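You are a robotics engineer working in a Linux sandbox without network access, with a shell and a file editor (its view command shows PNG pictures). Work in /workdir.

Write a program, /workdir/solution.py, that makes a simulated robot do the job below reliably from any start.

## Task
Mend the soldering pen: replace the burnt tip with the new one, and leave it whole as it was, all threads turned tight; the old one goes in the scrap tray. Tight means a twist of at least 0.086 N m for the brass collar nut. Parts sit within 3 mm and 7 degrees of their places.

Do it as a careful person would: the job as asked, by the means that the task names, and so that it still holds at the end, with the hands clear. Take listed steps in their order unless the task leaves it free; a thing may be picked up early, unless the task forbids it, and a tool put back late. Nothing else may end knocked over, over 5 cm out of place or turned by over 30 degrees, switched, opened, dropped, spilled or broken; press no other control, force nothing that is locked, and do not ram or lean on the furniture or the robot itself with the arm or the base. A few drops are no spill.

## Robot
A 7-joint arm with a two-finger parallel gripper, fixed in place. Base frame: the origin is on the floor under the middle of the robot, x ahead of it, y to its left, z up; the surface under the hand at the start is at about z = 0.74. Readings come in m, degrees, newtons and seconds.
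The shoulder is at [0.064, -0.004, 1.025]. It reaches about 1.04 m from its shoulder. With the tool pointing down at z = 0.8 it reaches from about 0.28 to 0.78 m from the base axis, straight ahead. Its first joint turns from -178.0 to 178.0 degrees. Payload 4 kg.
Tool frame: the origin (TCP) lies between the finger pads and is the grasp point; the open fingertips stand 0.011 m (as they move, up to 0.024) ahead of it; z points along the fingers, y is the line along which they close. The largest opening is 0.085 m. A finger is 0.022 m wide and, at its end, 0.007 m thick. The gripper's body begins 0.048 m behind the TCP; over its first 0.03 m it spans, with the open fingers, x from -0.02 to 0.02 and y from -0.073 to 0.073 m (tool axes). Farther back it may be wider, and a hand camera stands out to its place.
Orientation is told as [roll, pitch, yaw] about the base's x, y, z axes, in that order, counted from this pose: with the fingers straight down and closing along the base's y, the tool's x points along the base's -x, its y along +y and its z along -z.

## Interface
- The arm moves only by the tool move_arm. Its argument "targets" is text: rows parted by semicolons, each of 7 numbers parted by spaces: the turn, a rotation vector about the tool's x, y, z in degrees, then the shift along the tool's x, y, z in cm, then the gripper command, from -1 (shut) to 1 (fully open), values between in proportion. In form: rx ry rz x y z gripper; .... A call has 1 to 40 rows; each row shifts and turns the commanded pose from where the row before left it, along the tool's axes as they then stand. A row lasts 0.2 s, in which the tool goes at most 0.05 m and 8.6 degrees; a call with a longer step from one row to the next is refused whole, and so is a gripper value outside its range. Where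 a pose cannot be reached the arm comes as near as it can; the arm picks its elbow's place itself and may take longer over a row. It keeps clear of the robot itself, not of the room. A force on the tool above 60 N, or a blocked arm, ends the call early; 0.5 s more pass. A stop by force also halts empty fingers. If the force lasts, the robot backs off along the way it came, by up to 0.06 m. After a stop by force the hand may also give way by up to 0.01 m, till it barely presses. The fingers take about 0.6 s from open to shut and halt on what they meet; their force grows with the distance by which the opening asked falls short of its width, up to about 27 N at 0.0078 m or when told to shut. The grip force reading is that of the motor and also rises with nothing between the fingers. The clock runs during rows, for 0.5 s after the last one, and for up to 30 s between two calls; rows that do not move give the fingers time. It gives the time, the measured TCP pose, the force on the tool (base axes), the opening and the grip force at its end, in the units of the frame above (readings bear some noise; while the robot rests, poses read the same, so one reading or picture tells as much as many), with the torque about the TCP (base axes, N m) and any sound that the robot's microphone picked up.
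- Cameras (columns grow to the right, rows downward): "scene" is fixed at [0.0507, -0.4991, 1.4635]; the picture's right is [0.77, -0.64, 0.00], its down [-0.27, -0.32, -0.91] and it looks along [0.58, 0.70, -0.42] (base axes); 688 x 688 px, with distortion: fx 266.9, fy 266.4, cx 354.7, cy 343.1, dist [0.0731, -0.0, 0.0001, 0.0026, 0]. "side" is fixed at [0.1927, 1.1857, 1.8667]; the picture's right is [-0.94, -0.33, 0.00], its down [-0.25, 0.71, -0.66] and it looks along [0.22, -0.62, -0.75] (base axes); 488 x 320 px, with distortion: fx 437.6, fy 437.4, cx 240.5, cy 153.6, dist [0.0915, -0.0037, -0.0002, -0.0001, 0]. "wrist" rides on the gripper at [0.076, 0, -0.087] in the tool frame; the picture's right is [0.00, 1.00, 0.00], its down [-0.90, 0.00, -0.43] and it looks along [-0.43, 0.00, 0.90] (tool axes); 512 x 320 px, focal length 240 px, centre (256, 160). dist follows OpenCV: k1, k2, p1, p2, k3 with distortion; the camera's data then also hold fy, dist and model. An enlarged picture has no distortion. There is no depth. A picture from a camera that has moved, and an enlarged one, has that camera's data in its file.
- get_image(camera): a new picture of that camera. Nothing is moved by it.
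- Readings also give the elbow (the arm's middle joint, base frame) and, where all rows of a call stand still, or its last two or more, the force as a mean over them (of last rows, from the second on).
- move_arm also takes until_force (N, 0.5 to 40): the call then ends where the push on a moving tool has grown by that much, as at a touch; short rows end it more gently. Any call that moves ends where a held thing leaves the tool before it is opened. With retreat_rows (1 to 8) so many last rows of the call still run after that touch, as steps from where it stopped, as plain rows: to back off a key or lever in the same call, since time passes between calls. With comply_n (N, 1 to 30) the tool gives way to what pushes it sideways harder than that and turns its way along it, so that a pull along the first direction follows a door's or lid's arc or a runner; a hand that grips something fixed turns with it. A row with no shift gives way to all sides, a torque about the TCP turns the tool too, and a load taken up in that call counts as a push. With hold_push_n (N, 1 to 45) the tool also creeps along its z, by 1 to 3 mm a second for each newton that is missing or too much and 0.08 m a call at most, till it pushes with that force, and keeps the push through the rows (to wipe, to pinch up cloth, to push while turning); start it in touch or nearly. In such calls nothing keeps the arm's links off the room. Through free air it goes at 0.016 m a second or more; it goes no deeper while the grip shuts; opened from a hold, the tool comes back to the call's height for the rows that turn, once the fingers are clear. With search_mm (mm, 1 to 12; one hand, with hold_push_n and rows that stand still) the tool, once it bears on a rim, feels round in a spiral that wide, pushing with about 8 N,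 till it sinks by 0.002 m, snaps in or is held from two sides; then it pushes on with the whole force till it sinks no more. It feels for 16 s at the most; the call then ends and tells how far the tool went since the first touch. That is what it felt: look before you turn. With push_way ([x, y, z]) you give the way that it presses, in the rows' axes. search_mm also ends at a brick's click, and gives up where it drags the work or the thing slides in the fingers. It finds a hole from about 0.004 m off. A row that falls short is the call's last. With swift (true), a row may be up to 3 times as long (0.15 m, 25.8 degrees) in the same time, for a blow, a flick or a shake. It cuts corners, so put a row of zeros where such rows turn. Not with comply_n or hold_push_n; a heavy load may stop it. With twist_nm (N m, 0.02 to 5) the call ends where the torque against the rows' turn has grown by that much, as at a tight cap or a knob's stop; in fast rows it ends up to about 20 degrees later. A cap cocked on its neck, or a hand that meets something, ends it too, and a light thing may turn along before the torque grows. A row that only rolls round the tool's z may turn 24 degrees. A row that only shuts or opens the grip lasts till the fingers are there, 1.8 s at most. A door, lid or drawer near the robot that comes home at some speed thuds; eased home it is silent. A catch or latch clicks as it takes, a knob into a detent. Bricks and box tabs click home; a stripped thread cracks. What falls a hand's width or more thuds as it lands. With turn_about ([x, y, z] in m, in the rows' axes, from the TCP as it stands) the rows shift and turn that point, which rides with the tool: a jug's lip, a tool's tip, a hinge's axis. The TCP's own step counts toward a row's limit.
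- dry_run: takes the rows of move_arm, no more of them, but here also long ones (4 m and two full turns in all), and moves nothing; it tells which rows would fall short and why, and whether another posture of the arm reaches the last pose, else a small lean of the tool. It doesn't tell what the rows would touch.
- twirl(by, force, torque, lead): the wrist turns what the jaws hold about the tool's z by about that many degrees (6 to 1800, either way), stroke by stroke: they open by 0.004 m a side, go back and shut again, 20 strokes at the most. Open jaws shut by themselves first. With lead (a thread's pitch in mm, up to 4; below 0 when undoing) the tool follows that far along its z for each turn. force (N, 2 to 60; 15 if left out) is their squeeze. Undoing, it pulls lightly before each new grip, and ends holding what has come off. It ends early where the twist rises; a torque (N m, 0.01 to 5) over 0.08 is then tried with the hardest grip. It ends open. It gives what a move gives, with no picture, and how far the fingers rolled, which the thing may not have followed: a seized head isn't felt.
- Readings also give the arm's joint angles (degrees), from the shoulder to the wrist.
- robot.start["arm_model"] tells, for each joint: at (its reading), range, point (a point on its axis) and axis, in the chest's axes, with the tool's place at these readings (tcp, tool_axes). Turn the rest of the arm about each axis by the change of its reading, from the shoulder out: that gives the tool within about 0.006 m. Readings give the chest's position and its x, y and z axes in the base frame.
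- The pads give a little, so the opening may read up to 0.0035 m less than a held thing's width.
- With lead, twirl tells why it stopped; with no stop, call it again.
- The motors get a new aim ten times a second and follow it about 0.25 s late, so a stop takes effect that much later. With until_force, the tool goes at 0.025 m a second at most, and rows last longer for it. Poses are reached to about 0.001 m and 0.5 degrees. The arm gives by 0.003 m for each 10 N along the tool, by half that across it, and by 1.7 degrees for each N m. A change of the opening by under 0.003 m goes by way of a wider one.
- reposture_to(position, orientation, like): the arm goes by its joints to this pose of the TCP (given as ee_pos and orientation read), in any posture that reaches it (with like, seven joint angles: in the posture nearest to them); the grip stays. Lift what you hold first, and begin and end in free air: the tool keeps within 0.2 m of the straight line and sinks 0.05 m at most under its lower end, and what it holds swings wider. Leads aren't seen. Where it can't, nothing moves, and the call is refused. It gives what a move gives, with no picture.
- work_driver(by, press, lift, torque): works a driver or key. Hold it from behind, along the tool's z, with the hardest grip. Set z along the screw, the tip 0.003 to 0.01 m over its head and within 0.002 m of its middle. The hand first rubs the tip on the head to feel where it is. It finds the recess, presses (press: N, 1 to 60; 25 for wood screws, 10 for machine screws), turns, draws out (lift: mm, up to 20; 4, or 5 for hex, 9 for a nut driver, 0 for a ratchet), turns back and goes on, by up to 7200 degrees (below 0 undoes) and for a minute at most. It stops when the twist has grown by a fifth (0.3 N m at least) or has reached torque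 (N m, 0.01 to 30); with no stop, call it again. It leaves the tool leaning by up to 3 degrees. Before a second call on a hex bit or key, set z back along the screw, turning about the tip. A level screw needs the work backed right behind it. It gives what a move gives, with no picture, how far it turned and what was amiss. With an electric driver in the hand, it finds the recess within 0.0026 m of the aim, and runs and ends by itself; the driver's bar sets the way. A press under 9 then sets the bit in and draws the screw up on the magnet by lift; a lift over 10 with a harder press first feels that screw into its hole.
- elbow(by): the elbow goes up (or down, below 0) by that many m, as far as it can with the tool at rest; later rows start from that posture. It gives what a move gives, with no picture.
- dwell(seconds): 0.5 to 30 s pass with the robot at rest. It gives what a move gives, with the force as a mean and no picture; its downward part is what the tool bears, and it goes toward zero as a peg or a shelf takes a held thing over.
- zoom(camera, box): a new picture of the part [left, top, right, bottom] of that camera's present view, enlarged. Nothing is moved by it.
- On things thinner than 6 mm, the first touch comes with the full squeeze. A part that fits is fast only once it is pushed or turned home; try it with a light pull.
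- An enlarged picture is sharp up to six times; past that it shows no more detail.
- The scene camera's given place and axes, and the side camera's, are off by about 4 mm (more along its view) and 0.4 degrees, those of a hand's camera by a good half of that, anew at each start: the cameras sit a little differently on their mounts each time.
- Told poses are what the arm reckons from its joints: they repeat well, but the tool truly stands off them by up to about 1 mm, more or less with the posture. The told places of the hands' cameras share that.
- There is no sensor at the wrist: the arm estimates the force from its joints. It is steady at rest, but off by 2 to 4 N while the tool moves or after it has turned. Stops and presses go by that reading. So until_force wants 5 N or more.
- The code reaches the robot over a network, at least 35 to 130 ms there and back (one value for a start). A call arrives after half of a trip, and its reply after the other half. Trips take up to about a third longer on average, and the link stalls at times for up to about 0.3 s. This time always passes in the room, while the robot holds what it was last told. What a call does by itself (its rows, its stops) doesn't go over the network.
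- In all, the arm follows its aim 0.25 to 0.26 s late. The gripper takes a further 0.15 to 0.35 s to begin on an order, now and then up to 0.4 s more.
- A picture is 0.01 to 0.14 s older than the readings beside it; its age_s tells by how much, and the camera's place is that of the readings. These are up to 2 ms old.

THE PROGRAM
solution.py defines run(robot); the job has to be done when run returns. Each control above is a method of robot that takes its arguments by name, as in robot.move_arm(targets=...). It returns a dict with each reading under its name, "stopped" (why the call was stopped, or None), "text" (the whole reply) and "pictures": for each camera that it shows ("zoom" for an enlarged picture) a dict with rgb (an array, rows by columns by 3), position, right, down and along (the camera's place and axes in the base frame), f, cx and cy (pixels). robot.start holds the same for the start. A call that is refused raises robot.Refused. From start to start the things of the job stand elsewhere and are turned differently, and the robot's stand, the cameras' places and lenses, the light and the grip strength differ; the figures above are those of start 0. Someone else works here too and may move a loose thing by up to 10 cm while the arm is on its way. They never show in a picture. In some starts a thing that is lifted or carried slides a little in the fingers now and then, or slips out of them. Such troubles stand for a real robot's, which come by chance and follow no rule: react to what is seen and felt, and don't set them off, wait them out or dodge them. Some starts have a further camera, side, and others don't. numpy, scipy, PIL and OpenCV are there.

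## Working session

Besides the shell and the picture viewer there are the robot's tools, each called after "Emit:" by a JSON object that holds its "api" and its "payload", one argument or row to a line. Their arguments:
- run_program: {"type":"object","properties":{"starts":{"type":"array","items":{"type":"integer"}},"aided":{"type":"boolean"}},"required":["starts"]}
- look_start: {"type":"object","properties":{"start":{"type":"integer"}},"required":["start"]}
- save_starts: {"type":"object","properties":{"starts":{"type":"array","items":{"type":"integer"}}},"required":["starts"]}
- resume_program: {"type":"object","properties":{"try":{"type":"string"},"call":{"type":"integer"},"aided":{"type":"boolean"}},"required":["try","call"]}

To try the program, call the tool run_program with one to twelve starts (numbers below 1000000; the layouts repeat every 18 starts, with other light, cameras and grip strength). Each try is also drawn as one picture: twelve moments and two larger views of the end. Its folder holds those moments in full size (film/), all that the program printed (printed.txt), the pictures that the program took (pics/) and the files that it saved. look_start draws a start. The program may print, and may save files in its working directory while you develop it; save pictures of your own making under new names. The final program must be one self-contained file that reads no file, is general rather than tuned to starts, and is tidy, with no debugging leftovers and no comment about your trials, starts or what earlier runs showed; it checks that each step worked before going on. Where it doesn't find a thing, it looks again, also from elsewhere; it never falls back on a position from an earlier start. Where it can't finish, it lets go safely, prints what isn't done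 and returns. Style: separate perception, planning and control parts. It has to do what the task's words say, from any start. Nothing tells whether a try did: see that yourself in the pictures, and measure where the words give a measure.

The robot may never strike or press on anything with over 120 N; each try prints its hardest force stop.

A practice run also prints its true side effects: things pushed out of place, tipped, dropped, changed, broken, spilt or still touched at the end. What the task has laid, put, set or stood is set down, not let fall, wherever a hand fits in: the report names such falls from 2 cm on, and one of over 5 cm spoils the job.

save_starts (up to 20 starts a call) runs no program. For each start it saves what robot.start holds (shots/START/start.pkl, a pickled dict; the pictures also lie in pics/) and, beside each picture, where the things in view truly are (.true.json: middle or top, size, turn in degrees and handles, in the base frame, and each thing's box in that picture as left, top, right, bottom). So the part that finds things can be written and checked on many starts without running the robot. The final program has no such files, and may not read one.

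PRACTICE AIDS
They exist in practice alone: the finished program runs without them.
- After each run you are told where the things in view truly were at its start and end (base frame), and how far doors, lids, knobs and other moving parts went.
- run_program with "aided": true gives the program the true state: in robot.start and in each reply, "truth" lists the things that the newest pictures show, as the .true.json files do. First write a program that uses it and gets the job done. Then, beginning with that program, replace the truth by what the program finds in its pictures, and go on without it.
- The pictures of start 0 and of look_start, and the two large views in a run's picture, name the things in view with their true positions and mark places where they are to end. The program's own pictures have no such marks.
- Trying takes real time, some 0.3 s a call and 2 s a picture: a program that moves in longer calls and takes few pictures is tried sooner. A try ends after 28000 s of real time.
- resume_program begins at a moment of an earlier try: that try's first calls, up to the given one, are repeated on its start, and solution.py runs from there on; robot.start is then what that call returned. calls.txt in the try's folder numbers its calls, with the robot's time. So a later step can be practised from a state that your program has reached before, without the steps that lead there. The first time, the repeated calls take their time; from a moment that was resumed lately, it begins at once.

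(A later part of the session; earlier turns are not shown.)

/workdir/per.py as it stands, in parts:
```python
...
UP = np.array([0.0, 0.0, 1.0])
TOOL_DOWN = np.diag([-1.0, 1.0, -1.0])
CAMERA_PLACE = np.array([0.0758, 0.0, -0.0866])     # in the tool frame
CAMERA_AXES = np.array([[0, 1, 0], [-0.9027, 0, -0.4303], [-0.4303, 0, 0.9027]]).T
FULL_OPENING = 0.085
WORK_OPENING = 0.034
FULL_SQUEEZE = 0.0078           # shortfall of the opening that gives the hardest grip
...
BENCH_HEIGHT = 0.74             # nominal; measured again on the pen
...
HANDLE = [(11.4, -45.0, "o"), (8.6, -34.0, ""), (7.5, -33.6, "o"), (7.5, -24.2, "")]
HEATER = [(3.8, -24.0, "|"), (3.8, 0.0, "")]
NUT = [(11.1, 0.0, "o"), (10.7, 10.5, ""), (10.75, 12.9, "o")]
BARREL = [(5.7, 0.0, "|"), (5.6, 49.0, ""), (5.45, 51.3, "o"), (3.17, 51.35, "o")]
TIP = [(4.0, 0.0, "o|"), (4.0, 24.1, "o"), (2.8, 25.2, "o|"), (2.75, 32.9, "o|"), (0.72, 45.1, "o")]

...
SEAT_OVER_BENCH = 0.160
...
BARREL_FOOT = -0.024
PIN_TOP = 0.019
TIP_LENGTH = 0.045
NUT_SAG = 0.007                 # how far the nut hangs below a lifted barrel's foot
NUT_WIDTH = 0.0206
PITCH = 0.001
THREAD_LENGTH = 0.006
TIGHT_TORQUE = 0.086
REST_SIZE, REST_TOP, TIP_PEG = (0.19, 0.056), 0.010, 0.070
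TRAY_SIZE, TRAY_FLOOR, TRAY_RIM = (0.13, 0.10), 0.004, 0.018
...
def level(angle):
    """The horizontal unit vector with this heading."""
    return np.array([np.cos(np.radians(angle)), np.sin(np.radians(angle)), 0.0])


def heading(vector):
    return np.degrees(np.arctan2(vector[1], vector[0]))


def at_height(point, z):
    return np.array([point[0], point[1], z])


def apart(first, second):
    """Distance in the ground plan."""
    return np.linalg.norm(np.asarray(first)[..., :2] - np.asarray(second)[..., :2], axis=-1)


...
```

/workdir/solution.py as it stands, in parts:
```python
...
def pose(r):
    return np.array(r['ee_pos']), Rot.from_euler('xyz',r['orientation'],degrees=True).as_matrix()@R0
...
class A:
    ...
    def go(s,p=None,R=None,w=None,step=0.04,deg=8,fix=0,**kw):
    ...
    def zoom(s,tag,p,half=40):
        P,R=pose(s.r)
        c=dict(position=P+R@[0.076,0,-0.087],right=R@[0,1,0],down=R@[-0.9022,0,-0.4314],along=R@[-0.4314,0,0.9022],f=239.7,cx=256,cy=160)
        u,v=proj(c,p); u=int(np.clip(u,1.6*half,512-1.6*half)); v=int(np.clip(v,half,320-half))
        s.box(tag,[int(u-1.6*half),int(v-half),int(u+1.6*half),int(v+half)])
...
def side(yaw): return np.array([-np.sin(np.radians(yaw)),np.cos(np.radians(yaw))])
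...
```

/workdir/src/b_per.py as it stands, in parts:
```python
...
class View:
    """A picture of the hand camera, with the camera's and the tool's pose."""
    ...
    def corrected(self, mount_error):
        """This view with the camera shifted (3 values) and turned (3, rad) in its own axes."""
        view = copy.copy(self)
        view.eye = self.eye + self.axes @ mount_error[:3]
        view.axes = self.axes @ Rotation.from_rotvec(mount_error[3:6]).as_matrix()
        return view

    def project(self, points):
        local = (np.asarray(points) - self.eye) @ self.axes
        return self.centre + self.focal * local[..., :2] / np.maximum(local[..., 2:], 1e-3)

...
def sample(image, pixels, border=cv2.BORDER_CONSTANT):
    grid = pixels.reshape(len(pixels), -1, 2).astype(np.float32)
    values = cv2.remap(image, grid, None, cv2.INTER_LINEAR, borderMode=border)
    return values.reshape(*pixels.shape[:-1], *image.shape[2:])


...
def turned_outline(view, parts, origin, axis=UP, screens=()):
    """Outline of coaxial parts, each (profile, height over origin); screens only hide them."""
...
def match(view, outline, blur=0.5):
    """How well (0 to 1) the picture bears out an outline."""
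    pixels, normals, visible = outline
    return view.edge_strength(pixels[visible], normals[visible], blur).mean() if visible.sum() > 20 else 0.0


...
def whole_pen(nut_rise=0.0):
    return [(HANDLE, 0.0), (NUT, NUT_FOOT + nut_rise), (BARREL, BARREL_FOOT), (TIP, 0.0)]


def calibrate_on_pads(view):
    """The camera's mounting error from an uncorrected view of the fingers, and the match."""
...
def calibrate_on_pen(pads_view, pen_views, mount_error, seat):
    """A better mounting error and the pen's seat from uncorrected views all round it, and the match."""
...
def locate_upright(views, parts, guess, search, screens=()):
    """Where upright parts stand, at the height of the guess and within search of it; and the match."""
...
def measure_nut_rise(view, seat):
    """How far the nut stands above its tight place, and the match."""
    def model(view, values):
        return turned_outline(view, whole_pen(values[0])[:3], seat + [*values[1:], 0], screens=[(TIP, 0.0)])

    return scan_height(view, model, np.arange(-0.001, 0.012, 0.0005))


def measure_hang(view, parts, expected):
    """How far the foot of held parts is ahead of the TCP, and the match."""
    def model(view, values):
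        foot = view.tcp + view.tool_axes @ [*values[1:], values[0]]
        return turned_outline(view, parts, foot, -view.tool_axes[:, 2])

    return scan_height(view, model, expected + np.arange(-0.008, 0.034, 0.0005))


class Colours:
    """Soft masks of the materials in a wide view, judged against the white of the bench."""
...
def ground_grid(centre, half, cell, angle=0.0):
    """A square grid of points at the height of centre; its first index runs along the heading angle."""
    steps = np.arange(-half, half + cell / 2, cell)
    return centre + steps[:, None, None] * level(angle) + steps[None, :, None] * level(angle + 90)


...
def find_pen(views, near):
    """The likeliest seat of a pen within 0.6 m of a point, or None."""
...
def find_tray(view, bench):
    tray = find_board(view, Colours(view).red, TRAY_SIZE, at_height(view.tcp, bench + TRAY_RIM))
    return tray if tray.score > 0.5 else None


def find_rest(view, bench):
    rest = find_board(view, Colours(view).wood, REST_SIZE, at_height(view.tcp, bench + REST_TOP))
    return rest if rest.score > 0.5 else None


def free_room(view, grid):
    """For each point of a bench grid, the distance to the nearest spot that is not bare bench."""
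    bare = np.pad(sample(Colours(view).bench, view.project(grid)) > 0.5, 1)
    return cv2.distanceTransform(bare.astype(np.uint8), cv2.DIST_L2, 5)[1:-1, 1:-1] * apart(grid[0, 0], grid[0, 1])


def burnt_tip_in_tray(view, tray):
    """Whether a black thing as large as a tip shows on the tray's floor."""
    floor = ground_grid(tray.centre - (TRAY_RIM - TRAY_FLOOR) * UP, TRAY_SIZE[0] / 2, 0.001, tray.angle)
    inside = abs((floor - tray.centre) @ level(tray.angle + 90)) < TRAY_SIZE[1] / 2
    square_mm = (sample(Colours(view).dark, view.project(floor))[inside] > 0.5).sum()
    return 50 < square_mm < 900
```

```bash
cd /workdir && python3 - <<'E'
s=open('src/b_per.py').read()
s=s.replace('''        return turned_outline(view, whole_pen(values[0])[:3], seat + [*values[1:], 0], screens=[(TIP, 0.0)])
''','''        parts = whole_pen(values[0])
        return turned_outline(view, parts[:2], seat + [*values[1:], 0], screens=parts[2:])
''')
s=s.replace('''def measure_hang(view, parts, expected):
    """How far the foot of held parts is ahead of the TCP, and the match."""''','''def measure_hang(view, profile, expected):
    """How far the foot of a held part is ahead of the TCP, and the match."""''').replace("turned_outline(view, parts, foot, -view.tool_axes[:, 2])","turned_outline(view, [(profile, 0.0)], foot, -view.tool_axes[:, 2])")
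s=s.replace('''    square_mm = (sample(Colours(view).dark, view.project(floor))[inside] > 0.5).sum()
    return 50 < square_mm < 900''','''    red = sample(view.rgb, view.project(floor))[inside][:, 0]
    square_mm = (red < 0.5 * np.median(red)).sum()
    return 60 < square_mm < 900''')
open('src/b_per.py','w').write(s)
s=open('src/a_head.py').read()
s=s.replace('''TIP = [(4.0''','''BARREL_MOUTH = BARREL[1:]
TIP = [(4.0''')
open('src/a_head.py','w').write(s)
E
cat > src/c_plan.py <<'E'
# ----------------------------------------------------------------------------
# Planning
# ----------------------------------------------------------------------------

def tool_axes(yaw, lean=0.0):
    """Fingers down, the camera facing the heading yaw, the hand leaning to the camera's side."""
    return Rotation.from_euler("yz", [-lean, yaw], degrees=True).as_matrix() @ TOOL_DOWN


def home_yaw(point):
    """The yaw that leaves the wrist most of its range for clockwise turns over a point."""
    return heading(point) - 38


class Reach:
    """Where the arm can hold the tool pointing down."""

    def __init__(self, start):
        joints = np.array(start["arm_model"]["point"])
        self.shoulder = start["chest position"] + at_height(joints[0], joints[1, 2])
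        self.length = np.linalg.norm(joints[3] - joints[1]) + np.linalg.norm(joints[5] - joints[3]) - 0.002
        self.hand = np.linalg.norm(start["arm_model"]["tcp"] - joints[5])

    def ceiling(self, points):
        rise = np.sqrt(np.maximum(self.length ** 2 - apart(points, self.shoulder) ** 2, 0))
        return self.shoulder[2] + rise - self.hand

    def drawn_in(self, point):
        """The point, moved level along its bearing until it is in easy reach."""
        farthest = np.sqrt((self.length - 0.02) ** 2 - (point[2] + self.hand - self.shoulder[2]) ** 2)
        radius = np.clip(apart(point, self.shoulder), 0.3, farthest)
        return at_height(self.shoulder + radius * level(heading(point - self.shoulder)), point[2])

    def crossing(self, start, goal, height):
        """Points from over start to over goal, at this height or as near to it as can be."""
        points = np.linspace(start, goal, int(apart(start, goal) / 0.03) + 2)
        points[:, 2] = np.minimum(height, self.ceiling(points))
        return points


def clear_yaw(point, posts):
    """The yaw nearest to home at which a lowered hand keeps clear of these upright things."""
    def merit(yaw):
        discs = [(point, 0.045), (point - 0.076 * level(yaw), 0.045),
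                 (point + 0.045 * level(yaw + 90), 0.025), (point - 0.045 * level(yaw + 90), 0.025)]
        clearance = min(apart(centre, post) - radius for centre, radius in discs for post in posts)
        return min(clearance, 0.05) - 1e-4 * (home_yaw(point) - yaw)

    return max(home_yaw(point) - np.arange(0, 111, 5), key=merit)


def lookouts(centre, height):
    """Places from which to look for something: first over the centre, then round it."""
    yield at_height(centre, height)
    for radius in (0.15, 0.35):
        for bearing in (90, -90, 180):
            yield at_height(centre + radius * level(heading(centre) + bearing), height)


def choose_parking(grid, room, seat, reach, keep_clear):
    """A bare spot on the bench near the pen, on the robot's side of it; or None."""
    from_pen = apart(grid, seat)
    allowed = ((room > 0.03) & (from_pen > 0.1) & ((grid - seat) @ level(home_yaw(seat)) < 0)
               & (reach.ceiling(grid) > seat[2] + 0.12) & (apart(grid, reach.shoulder) > 0.3))
    merit = np.minimum(room, 0.06) - 0.2 * from_pen
    for point in keep_clear:
        merit += 0.5 * np.minimum(apart(grid, point), 0.12)
    if not allowed.any():
        return None
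    return grid[allowed][merit[allowed].argmax()]


E
cat > src/d_ctl.py <<'E'
# ----------------------------------------------------------------------------
# Control
# ----------------------------------------------------------------------------

class Setback(Exception):
    """A step did not work."""


class Slipped(Setback):
    """The held part is no longer in the fingers."""


class Arm:
    """Moves the tool by poses in the base frame and keeps track of the commanded pose."""

    def __init__(self, robot):
        self.robot, self.reading = robot, robot.start
        self.aim, self.aim_axes = self.position, self.axes
        self.opening = FULL_OPENING

    @property
    def position(self):
        return np.array(self.reading["ee_pos"])

    @property
    def axes(self):
        return Rotation.from_euler("xyz", self.reading["orientation"], degrees=True).as_matrix() @ TOOL_DOWN

    @property
    def yaw(self):
        return heading(self.aim_axes[:, 1]) - 90

    @property
    def width(self):
        return self.reading["grip_width"]

    @property
    def twist(self):
        """The torque against a clockwise turn about the vertical, plus a slowly drifting bias."""
        return self.reading["ft_torque"][2]

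    def rows_to(self, position, axes, step, turn=8.0):
        """Rows of at most this step and turn from the aim to a pose, which becomes the aim."""
        shift = position - self.aim
        rotation = Rotation.from_matrix(self.aim_axes.T @ axes).as_rotvec(degrees=True)
        count = int(np.ceil(max(np.linalg.norm(shift) / step, np.linalg.norm(rotation) / turn, 1) - 1e-6))
        rows = []
        for index in range(count):
            frame = self.aim_axes @ Rotation.from_rotvec(rotation * index / count, degrees=True).as_matrix()
            rows.append([*rotation / count, *100 * shift @ frame / count])
        self.aim, self.aim_axes = np.array(position), axes
        return rows

    def send(self, rows, touch=None):
        """Run rows; returns whether they ended early at a push of touch newtons."""
        limits = {"until_force": touch} if touch else {}
        grip = 2 * self.opening / FULL_OPENING - 1
        for first in range(0, len(rows), 40):
            targets = "; ".join(" ".join(f"{value:.4f}" for value in (*row, grip)) for row in rows[first:first + 40])
            self.reading = self.robot.move_arm(targets=targets, **limits)
            stopped = self.reading["stopped"] or next((key for key in self.reading if "out of reach" in key), None)
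            if stopped:
                self.aim, self.aim_axes = self.position, self.axes
                if "left the tool" in stopped:
                    raise Slipped("the part slipped out of the fingers")
                if touch and "force" in stopped:
                    return True
                raise Setback(f"the arm did not get there ({stopped})")
        return False

    def move(self, position, axes=None, step=0.04, touch=None, trim=False):
        """Go straight to a pose; with trim, also take out most of the present tracking error."""
        axes = self.aim_axes if axes is None else axes
        if trim:
            self.aim = self.aim + 0.7 * (self.position - self.aim)
            error = Rotation.from_matrix(self.aim_axes.T @ self.axes).as_rotvec()
            self.aim_axes = self.aim_axes @ Rotation.from_rotvec(0.5 * error).as_matrix()
        return self.send(self.rows_to(position, axes, step), touch)

    def follow(self, poses):
        """Go through poses in one call; a pose given twice makes a sharp corner."""
        self.send([row for position, axes in poses for row in self.rows_to(position, axes, 0.04)])

    def roll(self, angle, sink=0.0, rest=0):
        """Turn clockwise (seen from above) about the tool's axis and sink along it, then rest some rows."""
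        count = int(np.ceil(abs(angle) / 20))
        self.aim = self.aim + sink * self.aim_axes[:, 2]
        self.aim_axes = self.aim_axes @ Rotation.from_euler("z", angle, degrees=True).as_matrix()
        self.send([[0, 0, angle / count, 0, 0, 100 * sink / count]] * count + [[0] * 6] * rest)

    def set_opening(self, opening):
        if opening != self.opening:
            self.opening = opening
            self.send([[0] * 6])

    def raise_elbow(self):
        """Undo the swing of the elbow that quick rolls of the wrist bring."""
        self.reading = self.robot.elbow(by=0.3)


class Eyes:
    """Takes pictures with the hand camera, corrected for the way it sits on its mount."""

    def __init__(self, robot, arm):
        self.robot, self.arm = robot, arm
        self.first = View(robot.start["pictures"]["wrist"])
        self.mount_error = np.zeros(6)

    def wide(self):
        return View(self.robot.get_image(camera="wrist")["pictures"]["wrist"]).corrected(self.mount_error)

    def uncorrected_close_up(self, point, size):
        """An enlarged view, size high at the distance of the point on which it is centred."""
        local = ((point - self.arm.position) @ self.arm.axes - CAMERA_PLACE) @ CAMERA_AXES - self.mount_error[:3]
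        frame = np.array(self.first.rgb.shape[1::-1])
        half = frame / 2 * np.clip(self.first.focal * size / abs(local[2]) / frame[1], 1 / 6, 1)
        middle = np.clip(self.first.centre + self.first.focal * local[:2] / local[2], half, frame - half)
        box = [int(round(value)) for value in (*(middle - half), *(middle + half))]
        return View(self.robot.zoom(camera="wrist", box=box)["pictures"]["zoom"])

    def close_up(self, point, size):
        return self.uncorrected_close_up(point, size).corrected(self.mount_error)


E
cat > src/e_job.py <<'E'
# ----------------------------------------------------------------------------
# The job
# ----------------------------------------------------------------------------

# mark is the outline that shows between the fingers; hold is the TCP's height over the foot.
Part = namedtuple("Part", "name profile mark width length hold")
SLEEVE = Part("barrel", BARREL, BARREL_MOUTH, 0.0112, 0.051, 0.0385)
OLD_TIP = Part("burnt tip", TIP, TIP, 0.008, TIP_LENGTH, 0.0265)
NEW_TIP = OLD_TIP._replace(name="new tip")

SEEN = 0.4                      # least match of an outline that counts as found
TOUCH = 6                       # N
STROKE = 200                    # turn of the wrist per grip on the nut
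NUDGES = [(0, 0), (0, 0), (0.0012, 0), (-0.0012, 0), (0, 0.0012), (0, -0.0012), (0.0024, 0), (-0.0024, 0)]


class Job:
    def __init__(self, robot):
        self.arm = Arm(robot)
        self.eyes = Eyes(robot, self.arm)
        self.reach = Reach(robot.start)
        self.seat = self.tray = self.rest = self.parking = None
        self.tight_rise = self.hardest_grip = None

    @property
    def bench(self):
        return self.seat[2] - SEAT_OVER_BENCH

    # Getting about

    def travel(self, goal, yaw=None):
        """Go up, across above the pen's top, and down to the goal."""
        yaw = home_yaw(goal) if yaw is None else yaw
        if goal[2] > self.reach.ceiling(goal):
            raise Setback("the place is out of the arm's reach")
        if apart(self.arm.aim, goal) < 0.005:
            self.arm.move(goal, tool_axes(yaw))
            return
        top = BENCH_HEIGHT + SEAT_OVER_BENCH if self.seat is None else self.seat[2]
        points = self.reach.crossing(self.arm.aim, goal, max(top + 0.12, goal[2], self.arm.aim[2]))
        if self.seat is not None and (points[apart(points, self.seat) < 0.075, 2] < top + 0.08).any():
            raise Setback("the arm cannot pass high enough over the pen")
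        yaws = np.linspace(yaw + (self.arm.yaw - yaw + 180) % 360 - 180, yaw, len(points))
        poses = [(point, tool_axes(angle)) for point, angle in zip(points, yaws)]
        self.arm.follow([poses[0], *poses, poses[-1], (goal, tool_axes(yaw))])

    def over_pen(self, height):
        self.travel(self.seat + height * UP)

    def search(self, name, finder, centre):
        """Look from here, then from other places round the centre, until finder(view) gives something."""
        found = finder(self.eyes.wide())
        for lookout in lookouts(centre, self.bench + 0.33):
            if found is not None:
                break
            self.travel(self.reach.drawn_in(lookout))
            found = finder(self.eyes.wide())
        if found is None:
            raise Setback(f"the {name} was not found")
        return found

    # Handling parts

    def hang(self, part):
        """How far below the TCP the held part's foot is; it may have slid in the fingers."""
        if self.arm.width < part.width / 2:
            raise Slipped(f"the {part.name} is not in the fingers")
        hang, quality = measure_hang(self.eyes.close_up(self.arm.position - 0.012 * UP, 0.06), part.mark, part.hold)
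        if quality < 0.3:
            raise Setback(f"the {part.name} does not sit straight in the fingers")
        return hang

    def grasp(self, part, foot):
        """From right above an upright part, come down round it and grip it."""
        self.arm.set_opening(WORK_OPENING)
        self.arm.move(foot + (part.hold + 0.02) * UP, step=0.02, trim=True)
        self.arm.move(foot + part.hold * UP, step=0.005, touch=2 * TOUCH, trim=True)
        if abs(self.arm.position[2] - foot[2] - part.hold) > 0.004:
            raise Setback(f"something is in the way beside the {part.name}")
        self.arm.set_opening(0)
        if not -0.004 < self.arm.width - part.width < 0.002:
            self.arm.set_opening(WORK_OPENING)
            raise Setback(f"the fingers missed the {part.name}")

    def lower_onto(self, foot, hang):
        """Lower the held part until it bears; returns how far above foot it stopped."""
        for _ in range(2):
            self.arm.move(foot + (hang - 0.004) * UP, step=0.003, touch=TOUCH, trim=True)
            gap = self.arm.position[2] - hang - foot[2]
            if gap < 0.002:
                break
            self.arm.move(self.arm.aim + 0.002 * UP)
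        return gap

    def let_go(self, part, foot):
        self.arm.set_opening(WORK_OPENING)
        self.arm.move(at_height(self.arm.aim, foot[2] + part.length + 0.035), step=0.015)

    def pinpoint(self, part, guess):
        """Go over an upright part and return the place of its foot, as seen from two sides."""
        yaw = clear_yaw(guess, [self.seat])
        above = (part.length + 0.035) * UP
        inward = min(level(yaw + 90), level(yaw - 90), key=lambda side: side @ guess)
        screens = [(NUT, 0.0)] if part is SLEEVE else []
        self.arm.set_opening(WORK_OPENING)
        self.travel(guess + above + 0.02 * (inward + UP), yaw)
        first = self.eyes.close_up(guess + part.length / 2 * UP, 0.065)
        foot, quality = locate_upright([first], [(part.profile, 0.0)], guess, 0.012, screens)
        if quality > SEEN:
            self.arm.move(foot + above)
            second = self.eyes.close_up(foot + part.length / 2 * UP, 0.05)
            foot, quality = locate_upright([second, first], [(part.profile, 0.0)], foot, 0.001, screens)
        if quality < SEEN:
            raise Setback(f"the {part.name} does not stand where it was seen")
        return foot

    def recheck_seat(self, screens):
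        """Measure the pen's axis again in the arm's present posture."""
        view = self.eyes.close_up(self.seat - 0.025 * UP, 0.05)
        seat, quality = locate_upright([view], [(HANDLE, 0.0)], self.seat, 0.002, screens)
        if quality > SEEN and apart(seat, self.seat) < 0.002:
            self.seat = (self.seat + seat) / 2

    def slide_on(self, part, foot_height):
        """From right above the pen, slide the held part down to its place and let go."""
        hang = self.hang(part)
        for nudge in NUDGES:
            foot = self.seat + self.arm.aim_axes[:, :2] @ nudge + foot_height * UP
            self.arm.move(at_height(foot, self.arm.aim[2] - 0.001), tool_axes(home_yaw(self.seat)), trim=True)
            self.arm.move(foot + (hang - 0.004) * UP, step=0.004, touch=TOUCH, trim=True)
            hang = self.hang(part)
            if self.arm.position[2] - hang - foot[2] < 0.002:
                self.let_go(part, self.seat)
                return
            self.arm.move(self.arm.aim + 0.004 * UP)
        raise Setback(f"the {part.name} does not go onto the pen")

    # Turning the nut

    def surround_nut(self, turned=0.0):
        """Put the open fingers round the nut, with the wrist this far clockwise from home."""
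        axes = tool_axes(home_yaw(self.seat) - turned)
        self.arm.set_opening(WORK_OPENING)
        if np.linalg.norm(self.arm.aim - self.seat) > 0.01:
            self.over_pen(0.06)
            self.arm.move(self.seat + 0.02 * UP, step=0.02, trim=True)
            self.arm.move(self.seat + 0.0003 * UP, step=0.005, touch=2 * TOUCH, trim=True)
            if self.arm.position[2] > self.seat[2] + 0.003:
                raise Setback("the fingers do not get down to the nut")
        missing = turned - ((home_yaw(self.seat) - self.arm.yaw + 80) % 360 - 80)
        if abs(missing) > 5:
            self.arm.roll(missing)
        self.arm.move(self.seat + 0.0003 * UP, axes, trim=True)

    def grip_nut(self, force=None):
        """Squeeze the nut with about this force, or as hard as the fingers can."""
        hardest = force is None or force >= self.hardest_grip
        self.arm.set_opening(0 if hardest else NUT_WIDTH - FULL_SQUEEZE * force / self.hardest_grip)
        if abs(self.arm.width - NUT_WIDTH) > 0.003:
            raise Setback("the fingers missed the nut")
        if hardest:
            self.hardest_grip = self.arm.reading["grip_force"]

    def spin_nut(self, travel, force=None):
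        """Screw the nut down by this length (up, if negative); ends holding it."""
        angle = 360 * travel / PITCH
        strokes = int(np.ceil(abs(angle) / STROKE))
        for _ in range(strokes):
            self.surround_nut(max(-angle / strokes, 0))
            self.grip_nut(force)
            self.arm.roll(angle / strokes, travel / strokes)

    def nut_rise(self):
        """How far the nut stands above the place where it was first found tight."""
        for turned in (0, 40, 80):
            self.surround_nut(turned)
            rise, quality = measure_nut_rise(self.eyes.close_up(self.seat - 0.026 * UP, 0.045), self.seat)
            if quality > SEEN:
                self.tight_rise = rise if self.tight_rise is None else self.tight_rise
                return rise - self.tight_rise
        raise Setback("the nut is not seen on the pen")

    def nut_lifts_freely(self):
        held = self.arm.aim
        resisted = self.arm.move(held + 0.005 * UP, step=0.001, touch=TOUCH)
        self.arm.move(held, step=0.002)
        return not resisted

    def cinch_nut(self, force):
        """Turn on in small steps until the nut has twice borne well over the torque asked for.

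        The reading of the twist drifts, so what counts is its drop when the fingers open.
        """
        proofs = 0
        for _ in range(2):
            self.surround_nut()
            self.grip_nut(force)
            slack = self.arm.twist
            for _ in range(STROKE // 7):
                self.arm.roll(7, rest=2)
                loaded = self.arm.twist
                if loaded - slack > 1.6 * TIGHT_TORQUE:
                    self.arm.set_opening(WORK_OPENING)
                    slack = self.arm.twist
                    proofs += loaded - slack > 1.45 * TIGHT_TORQUE
                    if proofs == 2:
                        return True
                    self.arm.move(self.seat + 0.0003 * UP, trim=True)
                    slack = self.arm.twist
                    self.grip_nut(force)
                else:
                    slack = min(slack, loaded)
        return False

    # The steps

    def measure_pen(self):
        """Find the pen, calibrate the hand camera on the fingers and on it, and note what lies round it."""
        self.arm.set_opening(WORK_OPENING)
        start = self.arm.position
        guess = find_pen([self.eyes.first], start)
        for lookout in lookouts(0.55 * level(heading(start)), BENCH_HEIGHT + 0.39):
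            if guess is None:
                self.travel(self.reach.drawn_in(lookout))
                guess = find_pen([self.eyes.wide()], lookout)
            if guess is not None and self.inspect_pen(guess):
                return
            guess = None
        raise Setback("the pen was not found")

    def inspect_pen(self, guess):
        """Look closely at a likely pen; returns whether it is one."""
        self.travel(self.reach.drawn_in(guess - 0.06 * level(home_yaw(guess)) + 0.21 * UP))
        pads = self.eyes.uncorrected_close_up(self.arm.position + self.arm.axes @ [0.011, 0, 0.003], 0.055)
        self.eyes.mount_error, quality = calibrate_on_pads(pads)
        overview = self.eyes.wide()
        guess = find_pen([overview], guess)
        if guess is None or quality < 0.7:
            return False
        guess, quality = locate_upright([self.eyes.close_up(guess, 0.1)], whole_pen(), guess, 0.02)
        if quality < SEEN:
            return False
        self.travel(guess + 0.08 * UP)
        views = []
        for turn in (0, 90, 90):
            if turn:
                self.arm.move(self.arm.aim, tool_axes(self.arm.yaw - turn))
            views.append(self.eyes.uncorrected_close_up(guess + 0.005 * UP, 0.065))
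        self.arm.roll(-180)
        self.arm.raise_elbow()
        mount_error, seat, quality = calibrate_on_pen(pads, views, self.eyes.mount_error, guess)
        if quality < 0.55:
            return False
        self.eyes.mount_error, self.seat = mount_error, seat
        self.tray, self.rest = find_tray(overview, self.bench), find_rest(overview, self.bench)
        return True

    def undo_nut(self):
        for _ in range(8):
            left = max(THREAD_LENGTH + 0.0005 - self.nut_rise(), 0.0005)
            self.spin_nut(-min(left, 0.0033))
            if left < 0.0036 and self.nut_lifts_freely():
                self.arm.set_opening(WORK_OPENING)
                self.over_pen(0.06)
                self.arm.raise_elbow()
                return
        raise Setback("the nut does not come off its thread")

    def parking_in(self, view):
        grid = ground_grid(at_height(self.seat, self.bench), 0.3, 0.003)
        keep_clear = [self.rest.centre] if self.rest else []
        if self.tray:
            keep_clear.append(self.tray.centre - 0.07 * level(home_yaw(self.tray.centre)))
        return choose_parking(grid, free_room(view, grid), self.seat, self.reach, keep_clear)

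    def barrel_clear_height(self):
        """The height of the TCP at which the held barrel and nut clear the tip's point."""
        return self.seat[2] + TIP_LENGTH + NUT_SAG + self.hang(SLEEVE) + 0.006

    def park_barrel(self):
        self.travel(self.parking + 0.14 * UP, clear_yaw(self.parking, [self.seat]))
        hang = self.hang(SLEEVE)
        self.arm.move(self.parking + (hang + NUT_SAG + 0.02) * UP, step=0.02)
        if self.lower_onto(self.parking, self.hang(SLEEVE)) > 0.002:
            raise Setback("the barrel does not get down to the bench")
        self.let_go(SLEEVE, self.parking)

    def take_off_barrel(self):
        self.over_pen(0.1)
        self.parking = self.search("room for the barrel", self.parking_in, self.seat)
        self.over_pen(0.06)
        self.grasp(SLEEVE, self.seat + BARREL_FOOT * UP)
        self.arm.move(at_height(self.seat, min(self.seat[2] + 0.12, self.reach.ceiling(self.seat))), step=0.008)
        if self.barrel_clear_height() > self.arm.aim[2]:
            self.slide_on(SLEEVE, BARREL_FOOT)
            raise Setback("the barrel slid too far down in the fingers")
        self.park_barrel()

    def scrap_old_tip(self):
        self.over_pen(0.07)
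        self.grasp(OLD_TIP, self.seat)
        self.arm.move(self.seat + 0.07 * UP, step=0.006)
        self.hang(OLD_TIP)
        if self.tray:
            self.travel(self.reach.drawn_in(at_height(self.tray.centre, self.seat[2] + 0.1)))
        self.tray = self.search("scrap tray", lambda view: find_tray(view, self.bench), self.seat)
        yaw = clear_yaw(self.tray.centre, [self.seat, self.parking])
        foot = at_height(self.tray.centre + 0.015 * level(yaw), self.bench + TRAY_FLOOR)
        self.travel(foot + 0.13 * UP, yaw)
        hang = self.hang(OLD_TIP)
        axes = tool_axes(yaw, lean=20)
        touch_down = foot - hang * axes[:, 2]
        self.arm.move(touch_down + 0.02 * UP, axes, step=0.025)
        self.arm.move(touch_down - 0.002 * UP, step=0.003, touch=TOUCH)
        self.arm.set_opening(0.02)
        self.arm.move(at_height(self.tray.centre, self.bench + 0.17), tool_axes(yaw), step=0.025)
        view = self.eyes.wide()
        self.tray = find_tray(view, self.bench) or self.tray
        if not burnt_tip_in_tray(view, self.tray):
            raise Setback("the burnt tip is not seen in the tray")

    def new_tip_in(self, view):
        """The foot of the new tip on one of the rest's end pegs, or None."""
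        rest = find_rest(view, self.bench)
        if rest is None:
            return None
        self.rest = rest
        pegs = [rest.centre + end * TIP_PEG * level(rest.angle) for end in (-1, 1)]
        for peg in sorted(pegs, key=np.linalg.norm):
            foot, quality = locate_upright([self.eyes.close_up(peg + 0.022 * UP, 0.06)], [(TIP, 0.0)], peg, 0.012)
            if quality > SEEN:
                return foot
        return None

    def fit_new_tip(self):
        self.arm.set_opening(WORK_OPENING)
        centre = self.rest.centre if self.rest else self.seat
        self.travel(self.reach.drawn_in(at_height(centre - 0.07 * level(home_yaw(centre)), self.seat[2] + 0.1)))
        foot = self.pinpoint(NEW_TIP, self.search("new tip", self.new_tip_in, centre))
        self.grasp(NEW_TIP, foot)
        self.arm.move(self.arm.aim + 0.035 * UP, step=0.006)
        self.hang(NEW_TIP)
        self.over_pen(0.085)
        self.recheck_seat([(HEATER, 0.0)])
        self.arm.move(self.seat + (PIN_TOP + self.hang(NEW_TIP) + 0.005) * UP, step=0.01, trim=True)
        self.slide_on(NEW_TIP, 0.0)
        view = self.eyes.close_up(self.seat + 0.022 * UP, 0.05)
        if locate_upright([view], [(TIP, 0.0)], self.seat, 0)[1] < 0.3:
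            raise Setback("the new tip is not seen on its seat")

    def put_on_barrel(self):
        foot = self.pinpoint(SLEEVE, self.parking)
        self.grasp(SLEEVE, foot)
        self.arm.move(self.arm.aim + 0.03 * UP, step=0.006)
        top = min(self.seat[2] + 0.12, self.reach.ceiling(self.seat))
        if self.barrel_clear_height() <= top:
            self.travel(at_height(self.seat - 0.03 * level(heading(self.seat)), top))
        if self.barrel_clear_height() > top:
            self.park_barrel()
            raise Setback("the barrel slid too far down in the fingers")
        self.arm.move(at_height(self.seat, top), tool_axes(home_yaw(self.seat)), step=0.01)
        self.recheck_seat([(HEATER, 0.0), (TIP, 0.0)])
        self.slide_on(SLEEVE, BARREL_FOOT)

    def tighten_nut(self):
        rise = self.nut_rise()
        for _ in range(8):
            if rise < 0.0005:
                break
            travel = min(rise - 0.0002, 0.0033)
            self.spin_nut(travel, force=15)
            before, rise = rise, self.nut_rise()
            if rise > 0.001 and before - rise < travel / 4:
                self.spin_nut(-PITCH / 2)
        else:
            raise Setback("the nut does not run down its thread")
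        if not (self.cinch_nut(20) or self.cinch_nut(28)):
            raise Setback("the nut was not felt to be tight")
        if self.nut_rise() > 0.001:
            raise Setback("the nut stands too high")
        self.over_pen(0.08)

    def withdraw(self):
        self.arm.set_opening(WORK_OPENING)
        self.travel(self.reach.drawn_in(at_height(0.8 * self.arm.aim, BENCH_HEIGHT + 0.36)))


def run(robot):
    job = Job(robot)
    steps = [("find the pen", job.measure_pen),
             ("undo the collar nut", job.undo_nut),
             ("take off the barrel", job.take_off_barrel),
             ("put the burnt tip in the scrap tray", job.scrap_old_tip),
             ("fit the new tip", job.fit_new_tip),
             ("put the barrel back", job.put_on_barrel),
             ("tighten the collar nut", job.tighten_nut)]
    for index, (name, step) in enumerate(steps):
        try:
            step()
        except (Setback, robot.Refused) as setback:
            print(f"Could not {name}: {setback}.")
            print("Not done:", "; ".join(name for name, _ in steps[index:]))
            break
    job.withdraw()
E
cat > src/z_dev.py <<'E'


# ---- development logging ----
import pickle as _pk, traceback as _tb
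_LOG=open('log.txt','w'); _PICS=[]
np.set_printoptions(precision=4,suppress=True,linewidth=250)
def _p(*a): print(*a,file=_LOG); _LOG.flush()
def _wrap(n):
    f=globals()[n]
    def g(*a,**k):
        r=f(*a,**k); _p('   >',n,str(r).replace('np.float64','').replace('np.float32','').replace('array','').replace('\n',' ')[:260]); return r
    globals()[n]=g
for _n in 'calibrate_on_pads calibrate_on_pen locate_upright measure_nut_rise measure_hang find_pen find_board burnt_tip_in_tray choose_parking clear_yaw'.split():
    if _n in globals(): _wrap(_n)
def _wrapm(n):
    f=getattr(Job,n)
    def g(s,*a,**k):
        _p('##',n,*[x.name if isinstance(x,Part) else x for x in a if not callable(x)],k or '')
        try: return f(s,*a,**k)
        except Exception as e: _p('!!',n,repr(e)); raise
    setattr(Job,n,g)
for _n,_f in list(vars(Job).items()):
    if callable(_f) and _n not in('__init__','travel','over_pen','surround_nut','grip_nut'): _wrapm(_n)
_NAMES={'new tip':'new','burnt tip':'old','steel barrel':'bar','brass collar nut':'nut','wooden tip rest':'rest','scrap tray':'tray'}
class _Spy:
    def __init__(s,rb): s.rb=rb; s.start=rb.start; s.Refused=rb.Refused; s.T={}; s.n=0; s.last=rb.start
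    def __getattr__(s,n):
        def g(**k):
            s.n+=1; r=getattr(s.rb,n)(**k); out=''
            for t in r.get('truth',[]):
                m=_NAMES.get(t['name'])
                if m:
                    v=(t['centre'],t['yaw'],t['tilt'])
                    if s.T.get(m)!=v: out+=f' | {m} {v}'
                    s.T[m]=v
            if n in('zoom','get_image'):
                _p(s.n,n,k.get('box',''),out)
                _PICS.append(dict(n=s.n,pic={a:b for a,b in list(r['pictures'].values())[0].items() if a!='rgb'},T=dict(s.T),r={a:s.last[a] for a in('t','ee_pos','orientation','grip_width')},tag='/'.join(f.name for f in _tb.extract_stack() if f.name in vars(Job))))
            else:
                s.last=r
                ex={a:b for a,b in r.items() if a not in ('t','ee_pos','orientation','ft_force','ft_torque','grip_width','grip_force','joint angles','stopped','text','pictures','truth','elbow','chest position','chest axes','mean force',"joints allow a turn about the tool's z of") and not a.startswith('stopped')}
                _p(s.n,n[:4],r['t'],r['ee_pos'],r['orientation'],'F',r['ft_force'],r['ft_torque'][2],'w',r['grip_width'],r['grip_force'],[round(j) for j in r['joint angles']][2::2],k.get('until_force',''),(r['stopped'] or '')[:60],ex or '',out)
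            return r
        return g
_run=run
def run(robot):
    spy=_Spy(robot)
    try: _run(spy); print('end t',spy.last['t'],'calls',spy.n)
    finally: _pk.dump(_PICS,open('log.pkl','wb')); _LOG.close()
E
cat > build.sh <<'E'
#!/bin/sh
cd /workdir
cat src/a_head.py src/b_per.py src/c_plan.py src/d_ctl.py src/e_job.py > per.py
if [ "$1" = final ]; then cp per.py solution.py; else cat per.py src/z_dev.py $1 > solution.py; fi
python3 -c "import per" && python3 -m py_compile solution.py && wc -l solution.py
E
chmod +x build.sh; ./build.sh
```

```text
1042 solution.py
```

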